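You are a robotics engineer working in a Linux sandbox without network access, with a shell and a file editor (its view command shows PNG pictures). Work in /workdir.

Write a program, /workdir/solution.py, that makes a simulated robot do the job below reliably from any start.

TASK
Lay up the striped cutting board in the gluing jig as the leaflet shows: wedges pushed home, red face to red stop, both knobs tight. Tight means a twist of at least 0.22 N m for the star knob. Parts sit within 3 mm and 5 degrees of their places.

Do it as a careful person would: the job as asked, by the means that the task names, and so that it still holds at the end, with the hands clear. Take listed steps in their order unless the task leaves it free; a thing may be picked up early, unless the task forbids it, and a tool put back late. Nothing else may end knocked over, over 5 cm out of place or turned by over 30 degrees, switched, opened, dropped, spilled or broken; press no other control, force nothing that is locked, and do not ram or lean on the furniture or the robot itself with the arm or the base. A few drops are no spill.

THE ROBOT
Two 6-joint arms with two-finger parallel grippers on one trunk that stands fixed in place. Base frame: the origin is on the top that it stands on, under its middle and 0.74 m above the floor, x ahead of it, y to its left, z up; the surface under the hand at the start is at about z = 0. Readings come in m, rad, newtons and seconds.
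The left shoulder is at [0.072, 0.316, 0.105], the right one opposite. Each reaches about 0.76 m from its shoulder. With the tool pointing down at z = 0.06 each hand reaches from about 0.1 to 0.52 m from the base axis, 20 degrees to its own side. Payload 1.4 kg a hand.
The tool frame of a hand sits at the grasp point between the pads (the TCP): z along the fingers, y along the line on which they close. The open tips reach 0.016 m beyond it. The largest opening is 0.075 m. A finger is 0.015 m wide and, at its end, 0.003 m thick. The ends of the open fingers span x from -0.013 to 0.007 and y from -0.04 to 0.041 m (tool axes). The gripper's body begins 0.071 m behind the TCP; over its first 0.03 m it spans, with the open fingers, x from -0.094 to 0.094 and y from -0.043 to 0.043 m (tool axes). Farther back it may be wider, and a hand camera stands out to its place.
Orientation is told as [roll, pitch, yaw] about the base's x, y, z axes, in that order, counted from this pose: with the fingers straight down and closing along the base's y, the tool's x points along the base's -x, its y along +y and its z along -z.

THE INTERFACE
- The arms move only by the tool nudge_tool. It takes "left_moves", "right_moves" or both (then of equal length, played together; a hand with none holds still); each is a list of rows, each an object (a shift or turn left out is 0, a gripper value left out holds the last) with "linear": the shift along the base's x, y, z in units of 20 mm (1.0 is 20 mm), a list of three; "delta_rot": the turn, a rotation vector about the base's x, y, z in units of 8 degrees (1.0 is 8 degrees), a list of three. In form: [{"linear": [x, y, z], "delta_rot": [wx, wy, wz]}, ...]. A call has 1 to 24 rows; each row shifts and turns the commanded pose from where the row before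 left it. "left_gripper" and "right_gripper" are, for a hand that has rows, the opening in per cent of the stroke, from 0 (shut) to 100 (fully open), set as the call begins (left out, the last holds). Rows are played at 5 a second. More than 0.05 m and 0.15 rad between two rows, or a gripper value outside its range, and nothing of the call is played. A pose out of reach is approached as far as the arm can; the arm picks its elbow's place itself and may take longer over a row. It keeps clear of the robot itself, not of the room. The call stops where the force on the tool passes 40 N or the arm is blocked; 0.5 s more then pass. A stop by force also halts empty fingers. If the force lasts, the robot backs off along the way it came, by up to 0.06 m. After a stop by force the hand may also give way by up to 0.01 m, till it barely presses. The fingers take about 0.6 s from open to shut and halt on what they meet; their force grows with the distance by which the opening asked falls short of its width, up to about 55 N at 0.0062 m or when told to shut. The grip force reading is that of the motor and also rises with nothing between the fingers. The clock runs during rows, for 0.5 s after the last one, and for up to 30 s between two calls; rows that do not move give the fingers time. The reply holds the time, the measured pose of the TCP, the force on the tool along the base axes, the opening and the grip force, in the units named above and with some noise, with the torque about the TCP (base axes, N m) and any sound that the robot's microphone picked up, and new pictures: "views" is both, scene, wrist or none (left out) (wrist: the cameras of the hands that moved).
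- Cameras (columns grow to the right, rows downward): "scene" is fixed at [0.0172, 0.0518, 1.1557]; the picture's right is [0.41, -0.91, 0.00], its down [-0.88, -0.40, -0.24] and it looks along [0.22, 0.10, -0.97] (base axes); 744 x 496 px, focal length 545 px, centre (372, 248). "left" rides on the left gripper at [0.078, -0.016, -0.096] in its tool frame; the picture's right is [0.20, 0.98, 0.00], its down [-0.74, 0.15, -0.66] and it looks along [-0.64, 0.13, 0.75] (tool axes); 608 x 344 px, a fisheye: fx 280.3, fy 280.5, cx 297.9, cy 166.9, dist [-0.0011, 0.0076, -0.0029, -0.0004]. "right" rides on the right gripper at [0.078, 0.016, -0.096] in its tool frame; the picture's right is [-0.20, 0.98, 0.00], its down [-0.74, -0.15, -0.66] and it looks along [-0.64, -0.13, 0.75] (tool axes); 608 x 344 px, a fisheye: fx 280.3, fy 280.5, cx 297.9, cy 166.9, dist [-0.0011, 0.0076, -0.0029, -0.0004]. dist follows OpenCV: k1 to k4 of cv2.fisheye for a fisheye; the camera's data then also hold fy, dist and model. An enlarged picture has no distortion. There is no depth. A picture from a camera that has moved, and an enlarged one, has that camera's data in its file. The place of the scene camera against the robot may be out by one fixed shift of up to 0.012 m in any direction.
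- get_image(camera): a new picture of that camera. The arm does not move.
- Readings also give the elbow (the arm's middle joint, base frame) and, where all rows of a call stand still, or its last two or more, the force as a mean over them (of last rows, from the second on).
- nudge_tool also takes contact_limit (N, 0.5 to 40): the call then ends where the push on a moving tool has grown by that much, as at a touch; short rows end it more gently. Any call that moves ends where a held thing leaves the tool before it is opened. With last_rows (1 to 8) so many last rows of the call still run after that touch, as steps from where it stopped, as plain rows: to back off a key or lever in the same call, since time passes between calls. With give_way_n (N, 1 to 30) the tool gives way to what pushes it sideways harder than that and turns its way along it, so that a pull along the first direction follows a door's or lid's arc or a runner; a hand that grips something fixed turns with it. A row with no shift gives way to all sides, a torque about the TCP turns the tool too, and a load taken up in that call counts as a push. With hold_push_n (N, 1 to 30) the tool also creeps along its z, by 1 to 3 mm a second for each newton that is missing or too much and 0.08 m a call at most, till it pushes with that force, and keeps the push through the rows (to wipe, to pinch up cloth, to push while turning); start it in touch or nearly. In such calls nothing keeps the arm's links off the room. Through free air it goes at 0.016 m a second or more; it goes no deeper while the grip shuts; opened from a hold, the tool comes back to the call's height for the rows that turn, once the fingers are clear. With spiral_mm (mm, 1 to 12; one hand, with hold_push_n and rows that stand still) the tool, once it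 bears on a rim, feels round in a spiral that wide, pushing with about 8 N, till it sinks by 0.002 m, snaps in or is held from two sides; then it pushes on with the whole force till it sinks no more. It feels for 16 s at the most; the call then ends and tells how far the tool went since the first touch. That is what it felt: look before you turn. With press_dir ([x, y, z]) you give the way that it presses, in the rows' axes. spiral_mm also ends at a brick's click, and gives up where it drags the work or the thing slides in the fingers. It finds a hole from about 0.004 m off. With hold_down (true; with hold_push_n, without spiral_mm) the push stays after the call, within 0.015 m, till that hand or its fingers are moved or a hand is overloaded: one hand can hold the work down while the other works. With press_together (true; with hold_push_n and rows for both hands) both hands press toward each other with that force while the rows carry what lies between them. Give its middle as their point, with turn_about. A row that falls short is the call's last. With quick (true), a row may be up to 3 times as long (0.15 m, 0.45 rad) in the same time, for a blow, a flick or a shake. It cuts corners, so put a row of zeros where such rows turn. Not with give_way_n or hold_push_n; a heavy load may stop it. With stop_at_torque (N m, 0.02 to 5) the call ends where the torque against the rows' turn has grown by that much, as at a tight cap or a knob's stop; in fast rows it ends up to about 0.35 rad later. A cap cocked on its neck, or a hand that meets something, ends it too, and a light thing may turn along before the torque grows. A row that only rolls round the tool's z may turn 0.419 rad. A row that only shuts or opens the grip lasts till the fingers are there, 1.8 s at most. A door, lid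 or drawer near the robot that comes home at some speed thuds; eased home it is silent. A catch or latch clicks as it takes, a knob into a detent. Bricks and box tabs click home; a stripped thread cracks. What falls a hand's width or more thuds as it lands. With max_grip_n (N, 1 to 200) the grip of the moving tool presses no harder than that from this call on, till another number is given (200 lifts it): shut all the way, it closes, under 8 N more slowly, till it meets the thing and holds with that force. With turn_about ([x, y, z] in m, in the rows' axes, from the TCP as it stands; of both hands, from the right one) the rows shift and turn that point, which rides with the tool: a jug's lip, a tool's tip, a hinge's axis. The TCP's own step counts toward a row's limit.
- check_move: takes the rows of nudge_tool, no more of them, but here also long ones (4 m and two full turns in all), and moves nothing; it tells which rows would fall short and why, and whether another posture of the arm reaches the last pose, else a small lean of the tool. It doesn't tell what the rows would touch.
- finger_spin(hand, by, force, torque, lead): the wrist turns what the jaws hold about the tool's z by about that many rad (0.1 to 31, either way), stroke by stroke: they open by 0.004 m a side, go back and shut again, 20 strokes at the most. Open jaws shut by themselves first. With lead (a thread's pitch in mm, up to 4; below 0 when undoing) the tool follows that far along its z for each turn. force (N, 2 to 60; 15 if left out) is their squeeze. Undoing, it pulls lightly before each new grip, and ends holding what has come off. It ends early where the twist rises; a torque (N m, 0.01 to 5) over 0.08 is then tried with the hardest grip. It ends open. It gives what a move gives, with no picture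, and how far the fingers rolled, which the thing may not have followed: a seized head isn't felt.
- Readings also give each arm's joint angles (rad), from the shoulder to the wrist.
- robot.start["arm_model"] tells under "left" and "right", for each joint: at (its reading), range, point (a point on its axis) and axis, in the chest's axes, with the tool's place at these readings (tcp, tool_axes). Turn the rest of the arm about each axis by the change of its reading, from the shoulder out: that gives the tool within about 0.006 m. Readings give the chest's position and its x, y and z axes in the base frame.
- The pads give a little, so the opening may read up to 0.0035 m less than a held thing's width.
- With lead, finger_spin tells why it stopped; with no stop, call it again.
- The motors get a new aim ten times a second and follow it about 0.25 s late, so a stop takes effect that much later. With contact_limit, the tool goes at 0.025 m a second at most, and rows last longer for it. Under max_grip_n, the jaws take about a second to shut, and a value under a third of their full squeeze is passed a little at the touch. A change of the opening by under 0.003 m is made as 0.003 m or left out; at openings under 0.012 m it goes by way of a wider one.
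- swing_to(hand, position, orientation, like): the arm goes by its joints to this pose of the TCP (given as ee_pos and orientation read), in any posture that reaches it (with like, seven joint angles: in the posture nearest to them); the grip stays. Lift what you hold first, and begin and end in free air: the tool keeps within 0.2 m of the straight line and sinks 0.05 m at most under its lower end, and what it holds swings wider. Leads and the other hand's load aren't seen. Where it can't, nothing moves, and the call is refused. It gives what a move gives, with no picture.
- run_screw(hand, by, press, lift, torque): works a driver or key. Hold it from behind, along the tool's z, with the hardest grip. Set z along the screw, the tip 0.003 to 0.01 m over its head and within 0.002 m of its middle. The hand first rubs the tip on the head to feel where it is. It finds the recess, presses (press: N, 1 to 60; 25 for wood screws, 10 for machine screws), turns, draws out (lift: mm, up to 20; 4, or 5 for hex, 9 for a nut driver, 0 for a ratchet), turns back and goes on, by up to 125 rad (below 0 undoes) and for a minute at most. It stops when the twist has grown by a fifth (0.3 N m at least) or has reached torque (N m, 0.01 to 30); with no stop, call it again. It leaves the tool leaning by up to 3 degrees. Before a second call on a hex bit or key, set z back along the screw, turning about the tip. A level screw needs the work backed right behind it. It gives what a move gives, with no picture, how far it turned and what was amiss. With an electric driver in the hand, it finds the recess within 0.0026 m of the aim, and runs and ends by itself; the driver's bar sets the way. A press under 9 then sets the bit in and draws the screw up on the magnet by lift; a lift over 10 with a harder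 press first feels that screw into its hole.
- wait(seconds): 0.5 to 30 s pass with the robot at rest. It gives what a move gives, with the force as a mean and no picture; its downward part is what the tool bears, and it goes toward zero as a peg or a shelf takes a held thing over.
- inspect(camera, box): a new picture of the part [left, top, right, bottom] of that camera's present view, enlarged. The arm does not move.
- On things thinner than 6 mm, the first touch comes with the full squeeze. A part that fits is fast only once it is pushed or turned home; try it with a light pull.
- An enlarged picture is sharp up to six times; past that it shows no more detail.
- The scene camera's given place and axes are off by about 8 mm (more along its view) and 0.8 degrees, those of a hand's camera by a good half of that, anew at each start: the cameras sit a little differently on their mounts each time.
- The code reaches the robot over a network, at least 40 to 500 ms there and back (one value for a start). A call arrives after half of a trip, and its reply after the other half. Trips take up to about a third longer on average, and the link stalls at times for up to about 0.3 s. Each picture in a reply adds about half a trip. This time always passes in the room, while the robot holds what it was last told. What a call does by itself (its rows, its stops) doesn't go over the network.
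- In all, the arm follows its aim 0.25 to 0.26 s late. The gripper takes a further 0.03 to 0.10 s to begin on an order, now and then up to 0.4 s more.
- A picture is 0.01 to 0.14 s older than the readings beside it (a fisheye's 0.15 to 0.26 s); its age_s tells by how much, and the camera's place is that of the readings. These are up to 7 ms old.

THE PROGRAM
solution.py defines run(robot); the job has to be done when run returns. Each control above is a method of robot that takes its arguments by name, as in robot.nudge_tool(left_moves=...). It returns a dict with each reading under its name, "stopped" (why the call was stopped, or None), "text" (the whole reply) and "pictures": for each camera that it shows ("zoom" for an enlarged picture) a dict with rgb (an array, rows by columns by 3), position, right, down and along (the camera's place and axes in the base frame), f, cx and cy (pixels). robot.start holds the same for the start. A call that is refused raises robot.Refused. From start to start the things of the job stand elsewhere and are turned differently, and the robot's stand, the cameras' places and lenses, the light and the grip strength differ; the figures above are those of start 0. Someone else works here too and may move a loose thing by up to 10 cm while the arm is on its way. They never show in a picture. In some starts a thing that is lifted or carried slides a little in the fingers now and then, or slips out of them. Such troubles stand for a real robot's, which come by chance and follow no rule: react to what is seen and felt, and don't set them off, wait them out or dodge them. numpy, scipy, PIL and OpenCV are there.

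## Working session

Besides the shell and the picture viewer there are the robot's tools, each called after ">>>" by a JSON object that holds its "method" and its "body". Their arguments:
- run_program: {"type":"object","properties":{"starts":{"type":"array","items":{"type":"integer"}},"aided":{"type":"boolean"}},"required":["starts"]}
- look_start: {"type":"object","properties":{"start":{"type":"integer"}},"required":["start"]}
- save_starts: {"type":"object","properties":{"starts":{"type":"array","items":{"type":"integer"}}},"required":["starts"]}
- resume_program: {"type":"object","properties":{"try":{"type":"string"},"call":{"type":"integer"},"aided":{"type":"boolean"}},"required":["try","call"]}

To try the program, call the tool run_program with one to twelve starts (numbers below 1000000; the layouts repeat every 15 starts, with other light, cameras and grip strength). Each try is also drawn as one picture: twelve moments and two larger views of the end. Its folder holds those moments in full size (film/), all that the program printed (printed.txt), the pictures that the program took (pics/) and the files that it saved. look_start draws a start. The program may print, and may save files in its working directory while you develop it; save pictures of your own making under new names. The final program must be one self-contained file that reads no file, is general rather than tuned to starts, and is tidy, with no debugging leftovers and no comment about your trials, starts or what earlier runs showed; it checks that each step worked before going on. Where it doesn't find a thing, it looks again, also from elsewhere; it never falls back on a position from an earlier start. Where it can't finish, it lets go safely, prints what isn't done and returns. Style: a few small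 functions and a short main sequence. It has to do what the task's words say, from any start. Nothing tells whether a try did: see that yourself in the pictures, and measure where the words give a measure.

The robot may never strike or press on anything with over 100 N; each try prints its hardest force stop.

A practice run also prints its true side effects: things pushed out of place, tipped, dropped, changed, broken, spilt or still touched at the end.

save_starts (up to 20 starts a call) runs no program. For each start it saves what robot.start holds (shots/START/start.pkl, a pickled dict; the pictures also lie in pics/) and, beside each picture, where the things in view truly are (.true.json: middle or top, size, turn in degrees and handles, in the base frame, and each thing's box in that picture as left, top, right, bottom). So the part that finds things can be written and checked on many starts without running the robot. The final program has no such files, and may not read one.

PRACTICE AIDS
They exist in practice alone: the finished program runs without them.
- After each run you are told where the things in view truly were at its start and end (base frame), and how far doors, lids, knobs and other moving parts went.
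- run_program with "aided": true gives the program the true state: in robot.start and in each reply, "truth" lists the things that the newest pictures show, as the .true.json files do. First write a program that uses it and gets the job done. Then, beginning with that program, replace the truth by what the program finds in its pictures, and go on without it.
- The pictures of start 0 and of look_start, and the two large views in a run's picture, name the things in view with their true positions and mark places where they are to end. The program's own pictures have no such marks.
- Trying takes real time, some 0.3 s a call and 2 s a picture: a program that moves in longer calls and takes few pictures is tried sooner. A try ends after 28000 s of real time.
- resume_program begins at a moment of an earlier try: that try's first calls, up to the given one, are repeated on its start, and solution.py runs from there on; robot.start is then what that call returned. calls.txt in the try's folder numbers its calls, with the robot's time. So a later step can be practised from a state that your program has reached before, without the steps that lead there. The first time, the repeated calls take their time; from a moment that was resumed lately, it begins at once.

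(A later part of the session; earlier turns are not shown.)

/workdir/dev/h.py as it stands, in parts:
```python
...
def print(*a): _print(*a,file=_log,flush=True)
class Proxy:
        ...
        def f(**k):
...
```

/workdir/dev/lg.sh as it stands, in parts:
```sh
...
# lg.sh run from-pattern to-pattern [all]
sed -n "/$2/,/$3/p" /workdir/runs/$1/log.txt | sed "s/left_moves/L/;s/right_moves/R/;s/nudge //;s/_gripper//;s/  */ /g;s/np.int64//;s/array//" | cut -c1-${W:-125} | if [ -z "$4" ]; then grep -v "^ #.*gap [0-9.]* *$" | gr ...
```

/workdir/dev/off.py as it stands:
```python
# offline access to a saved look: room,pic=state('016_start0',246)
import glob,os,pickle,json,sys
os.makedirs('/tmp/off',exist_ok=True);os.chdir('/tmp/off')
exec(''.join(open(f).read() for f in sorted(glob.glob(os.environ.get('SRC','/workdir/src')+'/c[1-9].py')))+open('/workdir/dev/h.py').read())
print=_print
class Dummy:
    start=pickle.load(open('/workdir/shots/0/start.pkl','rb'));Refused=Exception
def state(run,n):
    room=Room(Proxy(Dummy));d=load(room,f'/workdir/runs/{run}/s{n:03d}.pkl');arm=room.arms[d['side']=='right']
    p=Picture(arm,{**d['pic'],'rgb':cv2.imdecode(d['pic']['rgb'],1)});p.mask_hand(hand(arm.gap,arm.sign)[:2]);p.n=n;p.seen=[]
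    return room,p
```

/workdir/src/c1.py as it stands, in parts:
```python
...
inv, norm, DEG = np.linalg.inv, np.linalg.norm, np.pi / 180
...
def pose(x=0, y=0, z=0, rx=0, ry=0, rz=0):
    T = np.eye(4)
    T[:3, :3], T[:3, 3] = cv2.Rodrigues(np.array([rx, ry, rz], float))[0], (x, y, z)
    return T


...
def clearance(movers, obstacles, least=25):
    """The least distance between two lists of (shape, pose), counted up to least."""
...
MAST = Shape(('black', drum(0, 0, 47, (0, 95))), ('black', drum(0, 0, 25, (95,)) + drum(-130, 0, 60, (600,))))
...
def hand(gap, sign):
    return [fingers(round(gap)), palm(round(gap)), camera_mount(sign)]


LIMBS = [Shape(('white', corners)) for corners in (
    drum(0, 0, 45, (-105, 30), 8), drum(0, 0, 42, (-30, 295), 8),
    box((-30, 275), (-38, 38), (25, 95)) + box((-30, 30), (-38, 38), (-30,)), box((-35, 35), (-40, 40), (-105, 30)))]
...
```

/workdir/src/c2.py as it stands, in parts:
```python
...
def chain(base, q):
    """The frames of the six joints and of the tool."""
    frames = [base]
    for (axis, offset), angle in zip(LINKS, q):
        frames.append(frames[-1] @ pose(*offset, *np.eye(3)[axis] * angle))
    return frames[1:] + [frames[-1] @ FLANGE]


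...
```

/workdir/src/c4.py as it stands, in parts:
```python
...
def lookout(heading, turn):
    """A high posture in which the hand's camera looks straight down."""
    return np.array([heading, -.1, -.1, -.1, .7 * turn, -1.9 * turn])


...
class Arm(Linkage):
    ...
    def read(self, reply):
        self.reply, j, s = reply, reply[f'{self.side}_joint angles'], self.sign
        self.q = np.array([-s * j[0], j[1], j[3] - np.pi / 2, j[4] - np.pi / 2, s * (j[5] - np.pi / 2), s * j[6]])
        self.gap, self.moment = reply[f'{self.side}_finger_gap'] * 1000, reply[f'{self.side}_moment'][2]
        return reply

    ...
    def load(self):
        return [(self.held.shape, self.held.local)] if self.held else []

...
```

View /workdir/start0/pics/000_scene.png

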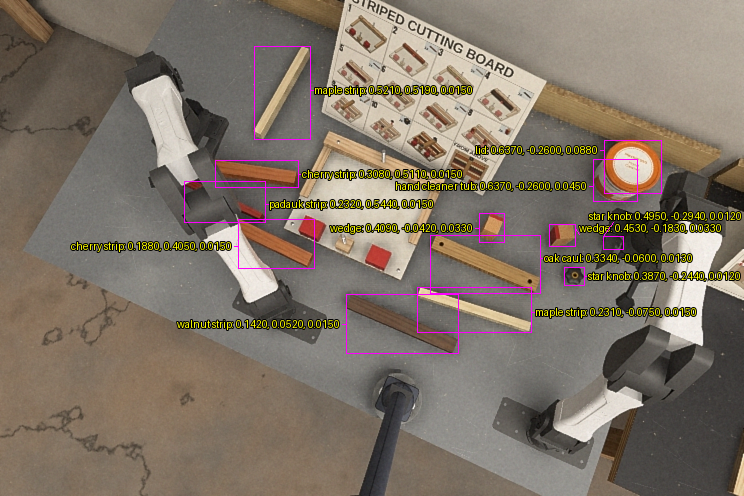

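```bash
cd /workdir && grep -h "OFF wedge.*true" runs/03[1-7]*/log.txt | sed 's/  */ /g' | cut -c1-120 | awk 'NR%1==0' | head -60; python3 - <<'E'
import re
for s in (214,218):
    L=open(f'/workdir/runs/039_start{s}/log.txt').read().split('\n')
    i=[k for k,l in enumerate(L) if l.startswith('< hover')][7]
    print('##',s)
    for l in L[i-3:i+42]:
        if l.startswith(('<','>')) and 'check_hold cpu' not in l: continue
        print(re.sub(' +',' ',l).replace("nudge {'left_moves'",'')[:130])
        if 'release' in l or "'left_gripper'" in l: break
E
```

```text
 OFF wedge [ 0.09 0.61 0.2 -0.49 0.06 -0.05] ('true', [0.417, 0.303, 0.061], -135.0, 1)
 OFF wedge [-0.08 0.58 -0.25 -0.59 -0.15 -0.03] ('true', [0.416, 0.303, 0.061], -135.0, 0)
 OFF wedge [-0. 0.85 0.61 0.17 -0.1 -0.05] ('true', [0.28, 0.309, 0.062], -90.0, 1)
 OFF wedge [-0.1 0.68 -0.09 -0.47 -0.17 -0.01] ('true', [0.28, 0.309, 0.061], -90.0, 0)
 OFF wedge [ 0.08 0.75 0.16 0.23 -0.03 -0.04] ('true', [0.28, 0.153, 0.062], -90.0, 1)
 OFF wedge [-0.01 0.63 -0.33 -0.27 -0.09 -0. ] ('true', [0.28, 0.153, 0.061], -90.0, 0)
 OFF wedge [ 0.12 -1.55 1.12 -0.48 0.08 -0.05] ('true', [0.28, 0.307, 0.062], -90.0, 1)
 OFF wedge [ 0.08 -1.53 0.22 -0.29 0.08 -0.04] ('true', [0.28, 0.307, 0.061], -90.0, 1)
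 OFF wedge [ 0.03 -1.5 -0.8 -0.73 -0.13 0.05] ('true', [0.28, 0.307, 0.061], -90.0, 0)
 OFF wedge [ 0.28 -0.67 -1.31 -0.14 0.14 0.04] ('true', [0.28, 0.152, 0.061], -90.0, 1)
 OFF wedge [-0.02 -0.15 -1.14 0.17 -0.15 -0.15] ('true', [0.28, 0.152, 0.06], -90.0, 0)
 OFF wedge [ 0.19 -0.09 0.25 -0.67 0.08 -0.1 ] ('true', [0.416, 0.303, 0.061], -135.0, 1)
 OFF wedge [ 0.04 0.06 -0.24 -0.63 -0.14 -0. ] ('true', [0.416, 0.303, 0.061], -135.0, 0)
 OFF wedge [ 0.13 -0.44 1.05 -0.39 0.04 -0.03] ('true', [0.28, 0.358, 0.062], -90.0, 1)
 OFF wedge [ 0.13 -0.45 0.15 -0.42 0.01 -0.05] ('true', [0.28, 0.358, 0.061], -90.0, 1)
 OFF wedge [-0.15 -0.42 0. -0.71 -0.19 -0.02] ('true', [0.28, 0.358, 0.061], -90.0, 0)
 OFF wedge [ 0.17 -0.41 -0.36 -0.21 -0.04 -0.02] ('true', [0.28, 0.202, 0.061], -90.0, 0)
 OFF wedge [ 0.02 -0.85 -0.7 -0.37 -0.16 0.06] ('true', [0.28, 0.202, 0.061], -90.0, 0)
 OFF wedge [ 0.23 -1.17 6.11 -0.19 0.02 0.03] ('true', [0.281, 0.307, 0.064], -90.0, 4)
 OFF wedge [ 0.19 -1.09 3.85 -0.17 0.04 0.05] ('true', [0.281, 0.307, 0.063], -90.0, 3)
 OFF wedge [ 0.03 -1.74 1.94 -0.9 0.04 -0.03] ('true', [0.281, 0.307, 0.061], -90.0, 3)
 OFF wedge [-0.02 -1.87 1.13 -0.8 -0.11 -0.01] ('true', [0.281, 0.307, 0.06], -90.0, 3)
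 OFF wedge [-0.08 -1.62 -0.91 -1.1 -0.14 -0.05] ('true', [0.28, 0.307, 0.06], -90.0, 1)
 OFF wedge [ 0.07 0.86 -0.64 -0.39 0.06 -0. ] ('true', [0.28, 0.153, 0.061], -90.0, 1)
 OFF wedge [-0.06 0.92 -0.79 -0.47 -0.12 -0.03] ('true', [0.28, 0.153, 0.061], -90.0, 0)
 OFF wedge [ 0.22 -0.97 0.61 0.06 -0.01 -0.01] ('true', [0.28, 0.307, 0.062], -90.0, 1)
 OFF wedge [-0.08 -1.38 -0.18 -0.43 -0.18 -0. ] ('true', [0.28, 0.307, 0.062], -90.0, 0)
 OFF wedge [ 0.34 -0.55 0.71 -0.21 0.1 0.03] ('true', [0.28, 0.152, 0.062], -90.0, 1)
 OFF wedge [ 0.04 -0.51 -0.99 0.08 -0.11 -0.06] ('true', [0.28, 0.151, 0.061], -90.0, 0)
 OFF wedge [-0.04 0.7 -0.3 0.38 -0.17 0.02] ('true', [0.28, 0.308, 0.061], -90.0, 0)
 OFF wedge [-0.08 -0.2 -0.26 -0.26 -0.19 -0. ] ('true', [0.28, 0.308, 0.061], -90.0, 0)
 OFF wedge [ 0.13 0.2 -0.43 -0.09 -0.05 -0.15] ('true', [0.28, 0.152, 0.061], -90.0, 1)
 OFF wedge [-0.02 -0.07 -0.71 -0.39 -0.12 0.01] ('true', [0.28, 0.152, 0.061], -90.0, 0)
## 214
 measure#409 wedge True share 0.99 moved [-0.05 0.3 0.35 0.62 -0.39 0.28]
< check_hold cpu 0.1 [ 1.97 -0.35 58.53 -1.08 0.69 -0.34]
 measure#409 jig True share 0.98 moved [ 0.22 -1.88 -0.17 -0.25 -0.07 -0.14]
 #410 854.1 : 4} [0.2805, 0.1507, 0.1195] F [-1.0, 0.1, 2.0] gap 0.0293 
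 miss [-2.79 -1.51 -0.51] [-0.09 0.05 -0.21] dq [-0.46 -0.35 0.53 -0.19 -0.12 0.25]
 #411 855.4 : 3} [0.2821, 0.1529, 0.117] F [-1.5, 0.5, 0.2] gap 0.0293 
 #412 856.7 : 3} [0.2823, 0.1534, 0.1161] F [-3.5, 0.5, -1.9] gap 0.0293 
 #413 858.0 : 3} [0.2846, 0.1508, 0.1187] F [-3.0, 2.8, -2.1] gap 0.0291 
 #414 859.3 : 3} [0.2839, 0.1519, 0.12] F [-2.9, 1.7, -3.2] gap 0.0291 
 settled 5 [ 0.61 0.26 -0.34 0.2 0.39 -0.32]
 #415 862.8 : 14} [0.2821, 0.1508, 0.0963] F [0.6, -0.1, 1.1] gap 0.0291 
 miss [ 0.07 -0.49 -0.05] [-0.16 -0.3 0.08] dq [-0.07 -0.25 0.25 -0.35 -0. 0.15]
 #416 863.7 : 1, 'views': 'wrist'} [0.2821, 0.1508, 0.0962] F [0.0, 0.6, 2.1] gap 0.0291 
 measure#416 wedge True share 0.97 moved [ 0.85 0.19 -0.53 -0.44 -0.38 -0.01]
< check_hold cpu 0.1 [ 1.5 -0.99 59.05 -0.65 1.07 -0.33]
 measure#416 jig True share 0.94 moved [-0.37 -0.06 -0.38 -0.08 0.06 -0.04]
 #417 865.3 : 3} [0.2815, 0.1507, 0.0952] F [-3.6, 3.1, -3.1] gap 0.0291 
 miss [ 0.02 -0.96 -1.38] [-0.18 -0.13 -0.04] dq [-0.11 -0.03 0.33 -0.5 -0.1 0.07]
 #418 866.6 : 3} [0.2817, 0.1509, 0.0955] F [-2.5, 1.9, -1.0] gap 0.0291 
 #419 867.9 : 3} [0.2819, 0.1509, 0.0955] F [-2.4, 0.6, -0.7] gap 0.0291 
 #420 869.2 : 3} [0.2822, 0.1516, 0.0958] F [-1.8, 1.0, -1.0] gap 0.0291 
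 settled 4 [ 1.08 0.25 -1.12 -0.19 -0.13 0.19]
 #421 871.3 : 7} [0.2836, 0.1507, 0.0873] F [1.8, -1.7, 6.1] gap 0.0291 
 miss [ 1.81 -0.63 2.89] [-0.38 -0.72 0.29] dq [ 0.09 -0.48 -0.24 -0.12 0.01 0.21]
 #422 872.2 swing {'hand': 'left'} [0.2835, 0.1507, 0.0875] F [0.3, 0.4, -0.5] gap 0.0291 
 #423 873.1 : 1, 'views': 'wrist'} [0.2835, 0.1507, 0.0875] F [-0.1, 0.3, 0.2] gap 0.0291 
 measure#423 jig True share 0.95 moved [ 0.39 0.43 0.59 -0.04 -0.1 0.06]
 measure#423 wedge True share 0.93 moved [ 0.14 -2.17 -0.66 -0.38 0.04 -0.04]
 OFF wedge [ 0.14 -2.17 -0.66 -0.38 0.04 -0.04] None
 #424 875.4 : 5, 'left_gripper': 60.13} [0.2834, 0.1507, 0.0876] F [-0.1, -0.3, -0.1] gap 0.0451 
## 218
 measure#364 wedge True share 0.94 moved [-0.09 0.2 0.42 0.51 -0.44 -0.04]
< check_hold cpu 0.1 [-0.15 -0.43 56.47 -0.94 0.76 -0.04]
 measure#364 jig True share 0.82 moved [-0.57 -0.18 0.05 -0.26 -0.01 0.11]
 #365 745.9 : 4} [0.28, 0.1942, 0.12] F [1.2, -2.0, 0.3] gap 0.0293 
 miss [-0.58 -0.81 -0.88] [-0.01 0.07 0.02] dq [-0.18 0. 0.21 -0.16 -0.04 0.2 ]
 settled 1 [-0.65 -0.82 -0.88 -0.01 0.07 0.02]
 #366 749.4 : 14} [0.2793, 0.1939, 0.0976] F [-0.3, 0.4, 1.7] gap 0.0293 
 miss [ 0.19 -1.39 0.65] [-0.16 -0.35 -0.1 ] dq [-0.26 -0.23 0.01 -0.18 -0.04 0.16]
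 #367 750.2 : 1, 'views': 'wrist'} [0.2794, 0.1938, 0.0974] F [-0.2, -1.1, 1.7] gap 0.0293 
 measure#367 wedge True share 0.99 moved [ 0.33 -0.06 0.18 -0.46 -0.39 -0.05]
< check_hold cpu 0.1 [-0.1 -0.82 56.29 -0.49 1.15 0.02]
 measure#367 jig True share 0.92 moved [-0.59 -0.12 -0.61 -0.14 0.03 -0.02]
 #368 751.8 : 3} [0.2787, 0.1939, 0.096] F [-2.7, 0.3, -2.1] gap 0.0292 
 miss [ 0.18 -0.85 -0.13] [-0.16 -0.37 -0.11] dq [-0.16 -0.26 0.22 -0.36 -0.03 0.05]
 #369 753.1 : 3} [0.2788, 0.1941, 0.0961] F [-2.2, 0.2, -1.2] gap 0.0292 
 #370 754.3 : 3} [0.279, 0.1945, 0.096] F [-2.4, 0.9, -1.4] gap 0.0292 
 settled 3 [ 0.64 -0.11 -0.08 -0.15 -0.31 0.12]
 #371 756.4 : 7} [0.2805, 0.1942, 0.0887] F [0.4, -0.8, 4.7] gap 0.0292 
 miss [ 0.95 -0.3 4.28] [-0.22 -0.53 0.12] dq [ 0.05 -0.48 -0.6 0.51 -0.04 0.07]
 #372 757.2 swing {'hand': 'left'} [0.2803, 0.1941, 0.0891] F [-0.2, -0.1, 0.6] gap 0.0292 
 #373 758.1 : 1, 'views': 'wrist'} [0.2803, 0.1941, 0.0892] F [0.0, -0.8, 0.6] gap 0.0292 
 measure#373 jig True share 0.93 moved [ 0.34 0.46 0.6 0.02 -0.12 0.01]
 measure#373 wedge True share 0.97 moved [ 0.28 -1.73 0.44 -0.16 0.07 -0.02]
 OFF wedge [ 0.28 -1.73 0.45 -0.16 0.07 -0.03] None
 #374 760.3 : 5, 'left_gripper': 60.27} [0.2802, 0.1939, 0.0891] F [-0.4, 0.3, 0.3] gap 0.0452 
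```

```bash
cd /workdir && for s in 210 211 213 214 217 218 219 221 223 224; do echo "## $s"; grep -E "^feed|stud|^=== fit (caul|knob|clamp)|OFF knob" runs/039_start$s/log.txt | python3 -c "
import sys,re
o=[]
for l in sys.stdin:
    if l.startswith('feed'):
        v=re.findall(r'-?[\d.]+(?:e-?\d+)?',l);o.append('%.1f(%.1f,%.1f)'%tuple(map(float,v[:3])))
    elif 'Mishap' in l: o.append('FAIL\n   ')
    elif 'OFF' in l: o.append('h'+l.split()[2])
    else: o.append('|'+l.split()[2])
print(' '.join(o))"; done
```

```text
## 210
|caul -0.0(-0.1,0.2) -1.1(-1.2,-0.6) |knob 1.4(0.0,-0.6) h5.6 |knob 0.5(-1.1,-0.2) h5.7 |clamp h-2.4 h-1.0
## 211
|caul 6.7(-1.3,0.6) 6.5(-2.3,-0.1) 6.3(-1.9,0.2) 6.3(-2.0,0.4) 6.4(-1.5,-0.2) 6.3(-1.9,0.7) 6.8(-1.2,-0.6) 6.4(-0.9,1.2) 6.5(-1.2,-0.6) FAIL
    -0.3(0.2,0.5) 0.5(-1.6,0.8) |knob 5.6(0.3,0.6) 5.6(0.2,0.6) 6.1(0.3,-0.5) 6.1(0.3,0.7) 6.1(0.3,-0.8) 5.7(0.3,1.2) 6.1(0.3,-1.3) 5.5(-0.2,1.4) 6.0(0.3,-0.9) FAIL
    hinf 6.5(0.3,-0.2) 6.2(-0.3,-0.2) 6.2(0.2,-0.9) 6.3(0.3,0.5) 6.2(0.2,-1.4) 6.3(0.0,0.6) 6.6(0.3,-1.7) 6.5(0.3,1.4) 6.5(-0.3,-1.3) FAIL
    hinf 6.0(0.2,-0.2) 6.0(-0.3,0.5) 6.1(0.2,-0.7) 6.1(0.2,0.4) 5.9(0.2,-1.5) 6.1(0.2,1.1) 5.9(0.2,-1.5) 5.9(0.2,0.6) 6.1(-0.1,-1.7) FAIL
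    hinf 6.1(-0.6,0.2) 6.2(-0.6,0.4) 6.1(-0.0,-1.1) 6.0(-0.3,0.5) 6.1(-0.3,-1.3) 6.0(-0.3,0.8) 6.1(-0.0,-1.7) 6.0(0.2,1.1) 6.6(-0.3,-1.6) FAIL
    hinf 5.9(0.4,0.2) 6.2(0.1,0.3) 6.1(0.7,-1.1) 6.3(0.7,0.6) 6.1(0.7,-1.2) 5.8(0.1,1.0) 6.1(0.1,-1.8) 0.4(1.2,1.4) h6.1 |knob 1.7(-0.7,1.1) h5.6 |clamp h-2.0 h-1.1
## 213
|caul 1.6(-0.7,0.3) 0.5(-0.7,-0.3) |knob -1.1(-1.0,-0.3) h6.0 |knob 8.2(-1.3,-0.4) 8.1(-1.2,-0.4) 7.4(-0.7,-2.0) 8.0(-0.7,-0.2) 7.3(-0.5,-2.1) -1.4(-1.9,1.9) h5.7 |clamp h-2.1 h-1.5
## 214
|caul 1.2(0.3,-0.1) 0.3(-0.1,-0.5) |knob hinf -0.8(0.8,-0.1) h6.3 |knob -2.4(-0.4,-0.0) h5.7 |clamp h-2.3 h-1.2
## 217
|caul 0.7(0.5,0.3) -0.5(-0.2,-0.6) |knob hinf hinf hinf hinf hinf 6.2(-0.5,-0.1) 6.6(-1.3,0.5) 6.6(-0.1,-1.2) 6.5(-1.5,1.0) 6.4(-0.4,-0.9) 6.1(-1.6,1.1) 6.6(-1.6,-1.3) 6.3(-3.0,1.0) 6.6(-2.4,-1.2) FAIL
    hinf -0.5(0.7,0.1) h5.9 |knob hinf hinf hinf hinf -2.0(0.7,0.5) h5.7 |clamp h-1.1 h-1.5
## 218
|caul 1.2(1.4,0.4) 0.8(-0.4,-0.2) |knob 0.3(0.5,0.7) h5.7 |knob -0.1(-0.4,0.1) h5.1 |clamp h-2.4 h-1.8
## 219
|caul 0.5(-0.2,0.5) -0.2(-0.3,-0.6) |knob 6.3(-0.7,0.0) 6.9(-0.4,0.9) 6.3(-0.7,0.1) 6.6(-0.9,1.1) 6.6(-0.4,-0.5) 6.6(-0.9,1.2) 6.3(-0.9,-1.0) 6.2(-0.9,1.3) 6.6(-0.4,-2.7) FAIL
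    hinf 0.7(0.2,-0.3) h5.8 |knob 5.2(-1.0,-0.5) -2.8(-0.9,0.2) h5.5 |clamp h-2.2 h-1.1
## 221
|caul 6.2(-0.8,0.4) 0.9(-0.3,0.8) 8.9(0.8,0.1) 9.0(0.9,0.7) 4.9(0.6,-4.1) 4.2(0.7,0.8) 4.3(0.5,-5.1) 3.6(1.1,0.9) |knob 0.8(0.4,-0.1) h6.3 |knob 1.3(-0.5,0.3) h5.8 |clamp h-2.1 h-1.3
## 223
|caul 0.8(0.4,-0.6) -0.7(-0.6,0.1) |knob -0.7(0.6,0.1) h6.3 |knob 7.8(-1.1,1.7) 3.3(-2.3,0.4) h5.3 |clamp h-2.3 h-1.1
## 224
|caul 6.0(-1.3,0.5) 6.4(-1.4,0.4) 6.0(-0.7,0.7) 6.0(-1.3,1.4) 5.8(-0.6,0.1) 0.8(0.3,2.5) 0.2(-0.4,-0.3) |knob 6.0(-0.8,0.5) 5.7(-1.6,0.6) 5.6(-0.6,-0.7) 5.9(-1.3,1.0) 5.5(-0.9,-0.9) 5.8(-1.3,1.6) 5.5(-0.9,-1.1) 5.6(-1.3,1.7) 5.5(-0.6,-1.2) FAIL
    hinf 0.5(0.5,0.4) h5.9 |knob 7.3(-0.8,0.3) 6.7(-1.4,-0.1) 7.0(-0.8,-4.3) 5.8(-2.2,-3.2) 6.4(-0.3,-4.8) 6.5(-2.7,-3.7) 6.8(-1.3,-5.5) 6.1(-2.1,-4.5) 5.5(-1.3,-5.1) FAIL
    hinf 7.1(0.1,0.3) 7.5(-0.5,-0.0) 6.1(0.8,0.9) 7.2(-0.5,-0.1) 6.2(1.2,0.1) 7.5(0.6,-0.4) 5.8(0.6,-0.0) 7.5(0.8,-0.1) 5.9(-0.7,-0.8) FAIL
    hinf 6.9(-1.2,1.6) -2.7(0.1,0.6) h5.1 |clamp h-2.3 h-1.0
```

```bash
cd /workdir && sed -n '/=== fit knob/,/=== fit clamp/p' runs/039_start217/log.txt | grep -B3 -E "Mishap|^< approach|^< put_down|^=== fit" | grep -E "Mishap|^< approach|^=== fit|miss|settled|^< put_down" | sed 's/  */ /g;s/array//;s/np.float64//' | cut -c1-150; grep "thing knob" runs/039_start217/log.txt | cut -c1-60
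```

```text
=== fit knob
< approach cpu 1.7 ('cost 2.7', 'left', ([ -3.42, 0. , 23.4 , 0. , -20. , 0. ]), (65.2))
 settled 13 [ 79.92 71.19 -108.46 -3.86 2.7 -15.43]
 miss [ 75.94 107.57 98.91] [ 2.79 1.49 15.82] dq [ 14.49 -13.06 -0.65 16.98 0.51 1.21]
Mishap: a finger has landed on something at the knob.
Mishap: the knob is gone.
 miss [1.33 2.59 0.81] [0.6 0.17 0.15] dq [ 0.24 -0.03 -0.16 0.82 -0.18 -0.08]
< approach cpu 4.2 ('cost 3.0', 'left', ([ -3.42, 0. , 23.4 , 0. , -20. , 0. ]), (65.2))
 settled 1 [ 0.86 -0.06 -0.69 -0.02 -0.07 0.06]
 miss [ 0.09 0.57 20.52] [-0.06 0.04 -0.16] dq [ 0.07 -0.99 -3.1 4.1 -0.08 -0.24]
Mishap: a finger has landed on something at the knob.
< approach cpu 6.9 ('cost 1.8', 'left', ([ -1.74, 0. , 23.85, 0. , -10. , 0. ]), (65.2))
 settled 2 [-1.77 -0.88 -0.49 0.39 -0.28 -0.21]
 miss [-0.03 -0.91 20.73] [-0.75 -0.12 0.09] dq [-0.01 -1.22 -2.68 3.15 0.14 0.1 ]
Mishap: a finger has landed on something at the knob.
Mishap: the right arm finds no free way.
< approach cpu 3.2 ('cost 4.2', 'left', ([ 1.74, 0. , 23.85, 0. , 10. , 0. ]), (65.2))
 miss [2.83 3.62 6.56] [ 0.29 -1.5 -0.05] dq [ 0.41 -0.96 -0.45 -0.01 0.77 -0.39]
Mishap: the knob does not go over its stud.
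 miss [-1.51 -1.91 0.04] [-0.22 0.15 -0.12] dq [-0.15 -0.27 0.22 0.29 -0.11 0.03]
< put_down cpu 2.0 
< approach cpu 1.0 ('cost 0.3', 'left', ([ 0., 0., 24., 0., 0., 0.]), (65.2))
=== fit knob
< approach cpu 2.0 ('cost 5.7', 'left', ([ -3.42, 0. , 23.4 , 0. , -20. , 0. ]), (65.2))
 settled 13 [ 67.87 72.1 -110.79 -4.93 -0.94 -14.16]
 miss [ 75.44 97.96 105.77] [-1.07 0.24 14.84] dq [ 13.97 -15.51 2.2 12.55 -0.29 1.04]
Mishap: a finger has landed on something at the knob.
Mishap: the knob is gone.
< approach cpu 9.1 ('cost 5.4', 'left', ([ 1.74, 1.88, 23.67, -10.97, 9.97, -0.96]), (55.2))
 settled 13 [-47.67 0.11 -46.08 -1.69 -1.34 -3.68]
 miss [41.83 32.23 46.33] [4.69 1.53 3.18] dq [ 5.97 1.9 -14.7 18.27 0.78 -3.04]
Mishap: a finger has landed on something at the knob.
< approach cpu 2.5 ('cost 8.3', 'left', ([ 1.74, 1.88, 23.67, -10.97, 9.97, -0.96]), (55.2))
Mishap: the knob is not in the hand as it should be.
 miss [ -0.47 1.19 -73.41] [5.58 2.2 0.09] dq [-0.3 6.22 5.53 -5.77 0.62 0.28]
< put_down cpu 4.6 
Mishap: the left arm finds no free way.
< approach cpu 2.1 ('cost 2.1', 'left', ([ 1.74, 0. , 23.85, 0. , 10. , 0. ]), (65.2))
=== fit clamp
  thing knob [ 222.27 -179.29   -0.19] [  0.05  -0.11 146.52
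  thing knob [  34.58 -153.24   -0.1 ] [ 0.05 -0.08 30.2 ] i
  thing knob [476.36 124.9   71.86] [  0.     0.14 -28.14] i
  thing knob [334.3  268.8   71.53] [-0.04  0.28 -6.71] in j
```

```bash
cd /workdir && sed -n '/=== fit knob/,/=== fit clamp/p' runs/039_start217/log.txt > /tmp/k.txt; grep -n "^< approach\|Mishap" /tmp/k.txt | cut -c1-60 | tr '\n' ';'; echo; sed -n 1,34p /tmp/k.txt | grep -v "measure.*\(cherry\|maple\|walnut\|padauk\|caul\|wedge\|tub\)" | sed "s/left_moves/L/;s/right_moves/R/;s/nudge //;s/_gripper//;s/  */ /g" | cut -c1-130
```

```text
19:< approach cpu 1.7 ('cost 2.7', 'left', array([ -3.42,   ;38:Mishap: a finger has landed on something at the knob.;187:Mishap: the knob is gone.;340:< approach cpu 4.2 ('cost 3.0', 'left', array([ -3.42,  ;347:Mishap: a finger has landed on something at the knob.;503:< approach cpu 6.9 ('cost 1.8', 'left', array([ -1.74,  ;511:Mishap: a finger has landed on something at the knob.;541:Mishap: the right arm finds no free way.;688:< approach cpu 3.2 ('cost 4.2', 'left', array([ 1.74,  0;752:Mishap: the knob does not go over its stud.;916:< approach cpu 1.0 ('cost 0.3', 'left', array([ 0.,  0.,;981:< approach cpu 2.0 ('cost 5.7', 'left', array([ -3.42,  ;1000:Mishap: a finger has landed on something at the knob.;1147:Mishap: the knob is gone.;1298:< approach cpu 9.1 ('cost 5.4', 'left', array([  1.74, ;1317:Mishap: a finger has landed on something at the knob.;1472:< approach cpu 2.5 ('cost 8.3', 'left', array([  1.74, ;1501:Mishap: the knob is not in the hand as it should be.;1540:Mishap: the left arm finds no free way.;1688:< approach cpu 2.1 ('cost 2.1', 'left', array([ 1.74,  ;
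=== fit knob
> pick knob
> approach knob
 #477 1078.7 {'L': 5, 'left': 100.0} [0.3513, 0.2557, 0.1583] F [5.0, -1.5, 2.1] gap 0.0745 
 #478 1079.7 swing {'hand': 'left'} [0.3512, 0.2553, 0.1581] F [0.8, 0.0, 0.2] gap 0.0745 
 #479 1083.7 {'L': 19} [0.3008, -0.0561, 0.1359] F [-5.1, 7.2, -3.1] gap 0.0745 
 #480 1084.8 {'L': 1, 'views': 'wrist'} [0.301, -0.0563, 0.136] F [-4.2, 6.0, -3.5] gap 0.0745 
 measure#480 jig True share 1.00 moved [ 1.02 -3.28 -0.27 -0.06 -0. -0.36]
 measure#480 knob True share 0.96 moved [-0.14 -1.42 -0.35 -0.07 -0.03 0.13]
 measure#480 knob True share 0.98 moved [-0.65 -0.25 -0.23 -0.05 -0.06 0.23]
 #481 1086.9 {'L': 10} [0.3021, -0.0578, 0.124] F [2.5, -0.6, 1.5] gap 0.0745 
 miss [ 74.27 109.67 69.33] [ 3.48 1.65 16.06] dq [ 14.35 -12.65 5.3 11.27 0.78 1.52]
 #482 1088.0 {'L': 1, 'views': 'wrist'} [0.3021, -0.0578, 0.124] F [0.5, -0.9, 1.2] gap 0.0745 
 measure#482 jig True share 1.00 moved [ 0.09 -0.2 -0.2 -0.02 0. -0.01]
 measure#482 knob True share 1.00 moved [ 0.07 -0.09 -0.19 -0.03 -0.03 -0.02]
 measure#482 knob True share 0.95 moved [ 0.05 0.05 -0.23 -0.05 -0.05 0.23]
< approach cpu 1.7 ('cost 2.7', 'left', array([ -3.42, 0. , 23.4 , 0. , -20. , 0. ]), np.float64(65.2))
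 #483 1090.7 {'L': 5, 'left': 86.93} [0.3022, -0.0577, 0.124] F [0.8, -0.6, 1.7] gap 0.0655 
 #484 1092.2 {'L': 3} [0.3021, -0.0578, 0.1242] F [-0.1, 0.8, -1.1] gap 0.0655 
 miss [ 74.96 109.79 75.18] [ 3.47 1.66 15.88] dq [ 14.45 -12.54 3.79 12.7 0.69 1.25]
 #485 1093.3 {'L': 3} [0.3024, -0.0595, 0.1235] F [4.5, -5.3, 4.4] gap 0.0655 
 #486 1094.3 {'L': 3} [0.3026, -0.0598, 0.1234] F [4.8, -5.2, 3.1] gap 0.0655 
 #487 1095.4 {'L': 3} [0.3027, -0.0599, 0.1233] F [3.9, -4.6, 3.0] gap 0.0655 
 #488 1096.5 {'L': 3} [0.3026, -0.0599, 0.1233] F [3.8, -2.7, 2.7] gap 0.0655 
 #489 1097.5 {'L': 3} [0.3026, -0.0599, 0.1233] F [3.2, -3.6, 1.6] gap 0.0655 
 #490 1098.6 {'L': 3} [0.3026, -0.0599, 0.1233] F [3.7, -3.2, 1.5] gap 0.0655 
 #491 1099.7 {'L': 3} [0.3025, -0.0599, 0.1233] F [3.3, -3.2, 1.8] gap 0.0655 
 #492 1100.7 {'L': 3} [0.3025, -0.0599, 0.1233] F [3.7, -3.6, 2.1] gap 0.0655 
 #493 1101.8 {'L': 3} [0.3025, -0.0599, 0.1233] F [2.6, -3.8, 2.1] gap 0.0655 
 #494 1102.8 {'L': 3} [0.3024, -0.0598, 0.1233] F [3.4, -3.4, 2.0] gap 0.0655 
 #495 1103.9 {'L': 3} [0.3024, -0.0598, 0.1233] F [3.6, -3.5, 1.5] gap 0.0655 
 #496 1105.0 {'L': 3} [0.3024, -0.0598, 0.1233] F [2.2, -2.9, 1.6] gap 0.0655 
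```

View /workdir/runs/039_start217/film.png

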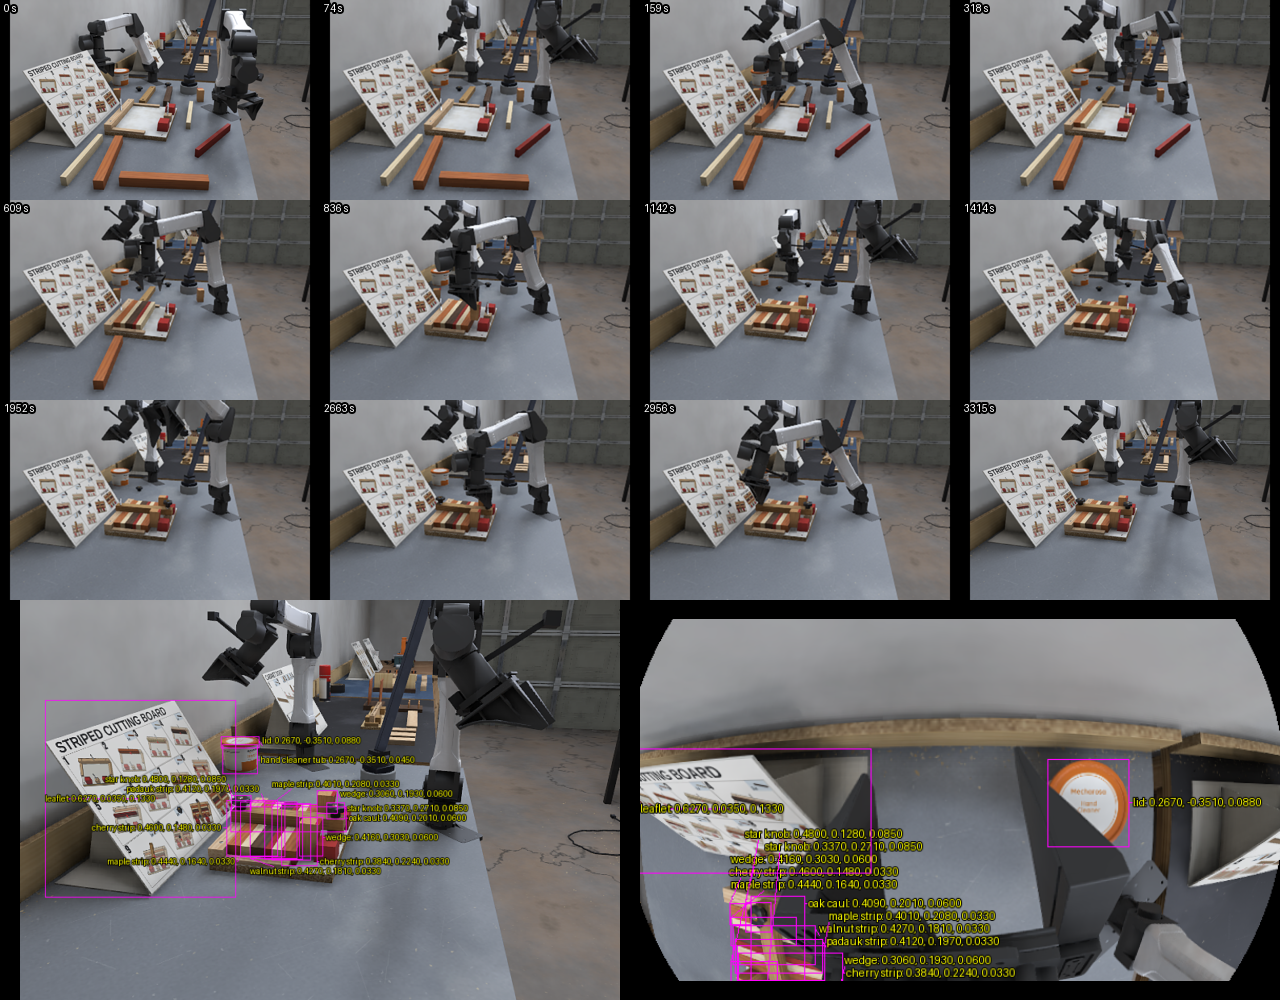

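```bash
cd /workdir && cat > dev/stuck3.py <<'E'
exec(open('/workdir/dev/off.py').read())
for run in sys.argv[1:]:
    C=pickle.load(open(f'/workdir/runs/{run}/cmd.pkl','rb'));last={'left':lookout(.7,1),'right':lookout(-.7,-1)};seen=-99
    for n,side,q0,aims,q,*_ in C:
        last[side]=q;s=1 if side=='left' else -1;o='right' if s>0 else 'left';miss=abs(aims[-1]-q).max()/DEG
        B=lambda s,q:(lambda F:list(zip(LIMBS,F))+[(h,F[-1]) for h in hand(60,s)])(chain(pose(60,300*s,105),q))
        a,b=B(s,q),B(-s,last[o])
        if miss>3.5 and n>seen+12 or miss<2 and n>seen+12 and clearance(a[2:],b[1:],60)<45:
            D=np.array([[clearance([x],[y],120) for y in b[1:]] for x in a[2:]])
            m=[clearance([x],[(MAST,pose())],120) for x in a[1:]]
            if D.min()<70 or min(m)<30:
                seen=n;print(run[-8:],n,side,'BAD %.0f'%miss if miss>3 else 'good','other q0 %.0f'%(last[o][0]/DEG),'fore',D[0].round().astype(int),'wrist',D[1].round().astype(int),'hand',D[2:].min(0).round().astype(int),'mast',np.round(m).astype(int))
E
OMP_NUM_THREADS=1 python3 dev/stuck3.py 039_start217 037_start120 037_start121 037_start122 037_start124 039_start211 035_start52 | sed 's/  */ /g' | cut -c1-190
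```

```text
start217 413 left good other q0 35 fore [120 66 44 90 61 97] wrist [120 72 55 68 63 113] hand [120 116 81 120 97 120] mast [120 120 114 61 60 80]
start217 445 left good other q0 35 fore [120 54 22 66 30 68] wrist [120 49 23 24 31 74] hand [120 105 62 28 59 103] mast [120 120 120 120 106 120]
start217 479 left BAD 14 other q0 35 fore [120 52 24 65 43 55] wrist [120 49 21 17 23 54] hand [120 92 50 17 37 82] mast [120 120 120 120 120 120]
start217 492 left BAD 23 other q0 35 fore [120 54 23 54 40 53] wrist [120 52 20 13 24 54] hand [120 95 57 17 38 90] mast [120 120 120 120 120 120]
start217 505 right good other q0 -54 fore [120 51 49 120 90 113] wrist [120 26 26 92 39 71] hand [120 47 23 20 29 46] mast [120 120 120 120 120 120]
start217 527 left BAD 16 other q0 34 fore [120 51 26 67 48 58] wrist [120 50 25 16 20 56] hand [120 97 46 21 33 77] mast [120 120 120 120 120 120]
start217 558 left good other q0 34 fore [103 39 73 120 95 114] wrist [ 69 41 73 120 93 120] hand [ 26 62 86 120 108 120] mast [72 35 62 58 58 91]
start217 573 right good other q0 -89 fore [120 44 40 86 59 69] wrist [120 71 68 120 83 83] hand [120 83 82 120 101 120] mast [120 120 120 120 120 120]
start217 596 left good other q0 34 fore [ 84 34 79 120 99 113] wrist [ 62 31 78 120 93 120] hand [ 17 61 113 120 110 120] mast [57 32 71 57 67 45]
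start217 613 right good other q0 -89 fore [120 44 39 102 65 93] wrist [120 74 74 120 99 120] hand [120 86 87 120 114 120] mast [120 120 120 120 120 120]
start217 654 left good other q0 34 fore [102 31 57 120 80 108] wrist [ 94 31 56 98 79 107] hand [ 36 68 76 120 99 120] mast [ 88 52 64 58 67 119]
start217 743 left BAD 16 other q0 34 fore [120 63 40 95 63 72] wrist [120 63 35 43 33 68] hand [120 98 47 13 27 87] mast [120 120 120 120 120 120]
start217 756 left BAD 22 other q0 34 fore [120 52 21 67 42 57] wrist [120 50 19 17 27 59] hand [120 103 56 17 38 91] mast [120 120 120 120 120 120]
start217 769 right good other q0 -47 fore [120 92 89 94 96 120] wrist [120 67 60 50 55 85] hand [120 90 60 10 12 66] mast [120 120 120 120 120 120]
start217 790 left BAD 19 other q0 34 fore [120 70 57 120 73 87] wrist [120 68 41 82 62 77] hand [120 74 57 26 53 92] mast [120 120 120 120 120 120]
start217 820 left BAD 6 other q0 34 fore [120 75 24 20 18 51] wrist [120 69 25 9 13 48] hand [117 120 72 17 32 96] mast [120 120 120 120 120 120]
start217 833 left BAD 21 other q0 34 fore [120 85 35 14 15 58] wrist [120 81 35 12 11 49] hand [109 120 84 17 36 107] mast [120 120 120 120 120 120]
start217 847 right good other q0 -55 fore [120 84 86 120 120 120] wrist [120 33 36 120 85 120] hand [120 9 7 105 20 51] mast [120 120 120 120 120 120]
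start217 870 left BAD 8 other q0 34 fore [120 77 28 20 20 47] wrist [120 72 26 9 15 49] hand [116 120 75 17 34 101] mast [120 120 120 120 120 120]
start217 883 left BAD 7 other q0 34 fore [120 94 50 12 15 86] wrist [120 83 46 14 18 73] hand [ 64 120 98 32 48 120] mast [120 120 120 120 120 120]
start217 896 right good other q0 -59 fore [120 88 79 120 120 120] wrist [120 42 37 120 90 120] hand [120 14 13 120 42 72] mast [120 120 120 120 120 120]
start217 910 left BAD 11 other q0 34 fore [120 94 52 4 4 85] wrist [120 95 64 5 4 82] hand [ 58 120 114 38 55 120] mast [120 120 120 120 117 120]
start217 936 left good other q0 34 fore [85 25 29 91 40 76] wrist [69 26 27 36 38 74] hand [ 41 64 54 21 52 120] mast [ 96 72 94 82 67 120]
start120 87 left good other q0 -40 fore [ 78 62 120 120 120 120] wrist [ 54 44 120 120 120 120] hand [ 34 68 120 120 120 120] mast [72 52 86 77 72 61]
start120 100 left BAD 8 other q0 -40 fore [ 50 43 120 120 120 120] wrist [ 50 42 120 120 120 120] hand [ 31 67 120 120 120 120] mast [66 47 92 62 71 75]
start120 145 left good other q0 37 fore [120 120 120 120 120 120] wrist [120 120 120 120 120 120] hand [120 120 71 38 38 99] mast [120 120 120 120 120 120]
start120 187 left BAD 10 other q0 -40 fore [120 120 120 120 120 120] wrist [120 120 120 120 120 120] hand [ 70 120 120 120 120 120] mast [120 83 82 109 107 18]
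start120 210 left good other q0 -40 fore [ 76 61 120 120 120 120] wrist [ 43 41 120 120 120 120] hand [ 12 61 120 120 120 120] mast [ 70 51 87 76 104 45]
start120 223 left BAD 11 other q0 -40 fore [ 47 41 120 120 120 120] wrist [ 35 37 120 120 120 120] hand [ 7 61 120 120 120 120] mast [ 63 48 94 78 104 57]
start120 254 left BAD 5 other q0 -40 fore [ 82 61 120 120 120 120] wrist [ 48 40 120 120 120 120] hand [ 27 63 120 120 120 120] mast [ 71 49 81 110 105 45]
start120 267 left BAD 11 other q0 -40 fore [ 52 42 120 120 120 120] wrist [ 40 39 120 120 120 120] hand [ 16 55 120 120 120 120] mast [ 62 44 87 105 111 55]
start120 298 left good other q0 -40 fore [ 63 58 120 120 120 120] wrist [ 48 51 120 120 120 120] hand [ 19 76 120 120 120 120] mast [ 83 67 107 75 111 56]
start120 311 left BAD 10 other q0 -40 fore [ 44 43 120 120 120 120] wrist [ 36 41 120 120 120 120] hand [ 11 81 120 120 120 120] mast [ 75 60 116 77 107 62]
start121 103 right good other q0 -42 fore [120 120 120 120 120 120] wrist [120 120 120 120 120 120] hand [120 120 83 41 43 101] mast [120 120 120 120 120 120]
start121 116 right good other q0 -42 fore [120 120 120 120 120 120] wrist [120 120 120 101 78 120] hand [120 120 81 28 23 78] mast [120 120 120 120 120 120]
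start121 212 right good other q0 -39 fore [120 120 120 120 120 120] wrist [120 120 120 120 120 120] hand [120 120 67 37 36 100] mast [120 120 120 120 120 120]
start121 226 right good other q0 -39 fore [120 120 120 120 120 120] wrist [120 120 120 120 120 120] hand [120 120 97 55 38 120] mast [120 120 120 120 120 120]
start121 263 left good other q0 -40 fore [ 52 52 120 120 120 120] wrist [ 50 58 120 120 120 120] hand [ 28 95 120 120 120 120] mast [ 85 65 107 120 120 34]
start122 92 left good other q0 38 fore [120 120 120 120 120 120] wrist [120 120 120 120 120 120] hand [120 120 77 38 44 108] mast [120 120 120 120 120 120]
start122 111 left good other q0 -40 fore [ 67 46 120 120 120 120] wrist [ 59 46 120 120 120 120] hand [ 32 54 120 120 120 120] mast [ 46 21 67 42 63 118]
start122 136 left good other q0 -40 fore [ 69 53 120 120 120 120] wrist [ 57 43 120 120 120 120] hand [ 34 56 120 120 120 120] mast [ 63 48 91 81 79 119]
start122 149 left BAD 12 other q0 -40 fore [ 48 42 120 120 120 120] wrist [ 55 41 120 120 120 120] hand [ 35 66 120 120 120 120] mast [ 63 48 100 84 80 120]
start122 190 left good other q0 -40 fore [ 63 55 120 120 120 120] wrist [ 50 52 120 120 120 120] hand [ 26 84 120 120 120 120] mast [ 79 63 105 58 85 120]
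start122 208 right good other q0 -39 fore [120 120 120 120 120 120] wrist [120 120 120 120 120 120] hand [120 120 68 35 33 94] mast [120 120 120 120 120 120]
start122 241 left BAD 4 other q0 -40 fore [ 57 48 120 120 120 120] wrist [ 50 51 120 120 120 120] hand [ 39 74 120 120 120 120] mast [ 74 54 93 109 104 44]
start122 254 left BAD 11 other q0 -40 fore [ 48 43 120 120 120 120] wrist [ 49 55 120 120 120 120] hand [ 41 76 120 120 120 120] mast [ 76 55 94 113 109 47]
start122 293 left good other q0 -40 fore [ 75 59 120 120 120 120] wrist [ 51 51 120 120 120 120] hand [ 41 76 120 120 120 120] mast [ 75 57 94 111 106 45]
start122 306 left BAD 8 other q0 -40 fore [ 53 47 120 120 120 120] wrist [ 53 54 120 120 120 120] hand [ 43 76 120 120 120 120] mast [ 76 55 94 110 106 44]
start122 319 left good other q0 -40 fore [ 67 53 120 120 120 120] wrist [ 52 51 120 120 120 120] hand [ 21 74 120 120 120 120] mast [ 73 55 96 110 107 42]
start122 333 left BAD 5 other q0 -40 fore [ 53 45 120 120 120 120] wrist [ 42 51 120 120 120 120] hand [ 25 73 120 120 120 120] mast [ 74 56 98 120 120 48]
start122 346 left BAD 19 other q0 -40 fore [ 61 47 120 120 120 120] wrist [ 39 48 120 120 120 120] hand [ 28 71 120 120 120 120] mast [ 72 57 100 120 120 56]
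start122 412 right good other q0 -38 fore [120 120 120 120 120 120] wrist [120 120 120 120 120 120] hand [120 120 72 39 37 99] mast [120 120 120 120 120 120]
start122 425 right good other q0 -38 fore [120 120 120 120 120 120] wrist [120 120 120 92 76 120] hand [120 120 67 26 18 88] mast [120 120 120 120 120 120]
start122 439 right good other q0 40 fore [ 42 45 120 120 120 120] wrist [ 44 43 120 120 120 120] hand [ 45 94 120 120 120 120] mast [ 77 61 103 63 70 87]
start124 94 right good other q0 -38 fore [120 120 120 120 120 120] wrist [120 120 120 120 120 120] hand [120 120 69 38 36 100] mast [120 120 120 120 120 120]
start124 238 right good other q0 -38 fore [120 120 120 120 120 120] wrist [120 120 120 120 120 120] hand [120 120 72 40 37 103] mast [120 120 120 120 120 120]
start124 264 right BAD 5 other q0 40 fore [ 59 60 120 120 120 120] wrist [ 69 64 120 120 120 120] hand [ 47 114 120 120 120 120] mast [95 71 86 58 62 83]
start211 143 left good other q0 40 fore [120 120 120 120 120 120] wrist [120 120 120 120 120 120] hand [120 120 75 30 41 106] mast [120 120 120 120 120 120]
_start52 571 right good other q0 40 fore [ 88 61 120 120 120 120] wrist [ 87 60 120 120 120 120] hand [ 34 85 120 120 120 120] mast [53 9 44 20 21 46]
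_start52 613 left BAD 6 other q0 34 fore [120 120 120 120 120 120] wrist [120 120 120 120 120 120] hand [120 120 120 120 120 120] mast [120 82 65 19 22 12]
_start52 641 left BAD 7 other q0 34 fore [120 120 120 120 120 120] wrist [120 120 120 120 120 120] hand [120 120 120 120 120 120] mast [120 75 65 12 15 12]
_start52 677 left BAD 7 other q0 34 fore [120 120 120 120 120 120] wrist [120 120 120 120 120 120] hand [120 120 120 120 120 120] mast [120 75 65 12 15 12]
_start52 714 left BAD 7 other q0 34 fore [120 120 120 120 120 120] wrist [120 120 120 120 120 120] hand [120 120 120 120 120 120] mast [120 76 65 12 15 12]
_start52 740 left BAD 7 other q0 34 fore [120 120 120 120 120 120] wrist [120 120 120 120 120 120] hand [120 120 120 120 120 120] mast [120 74 66 13 14 12]
```

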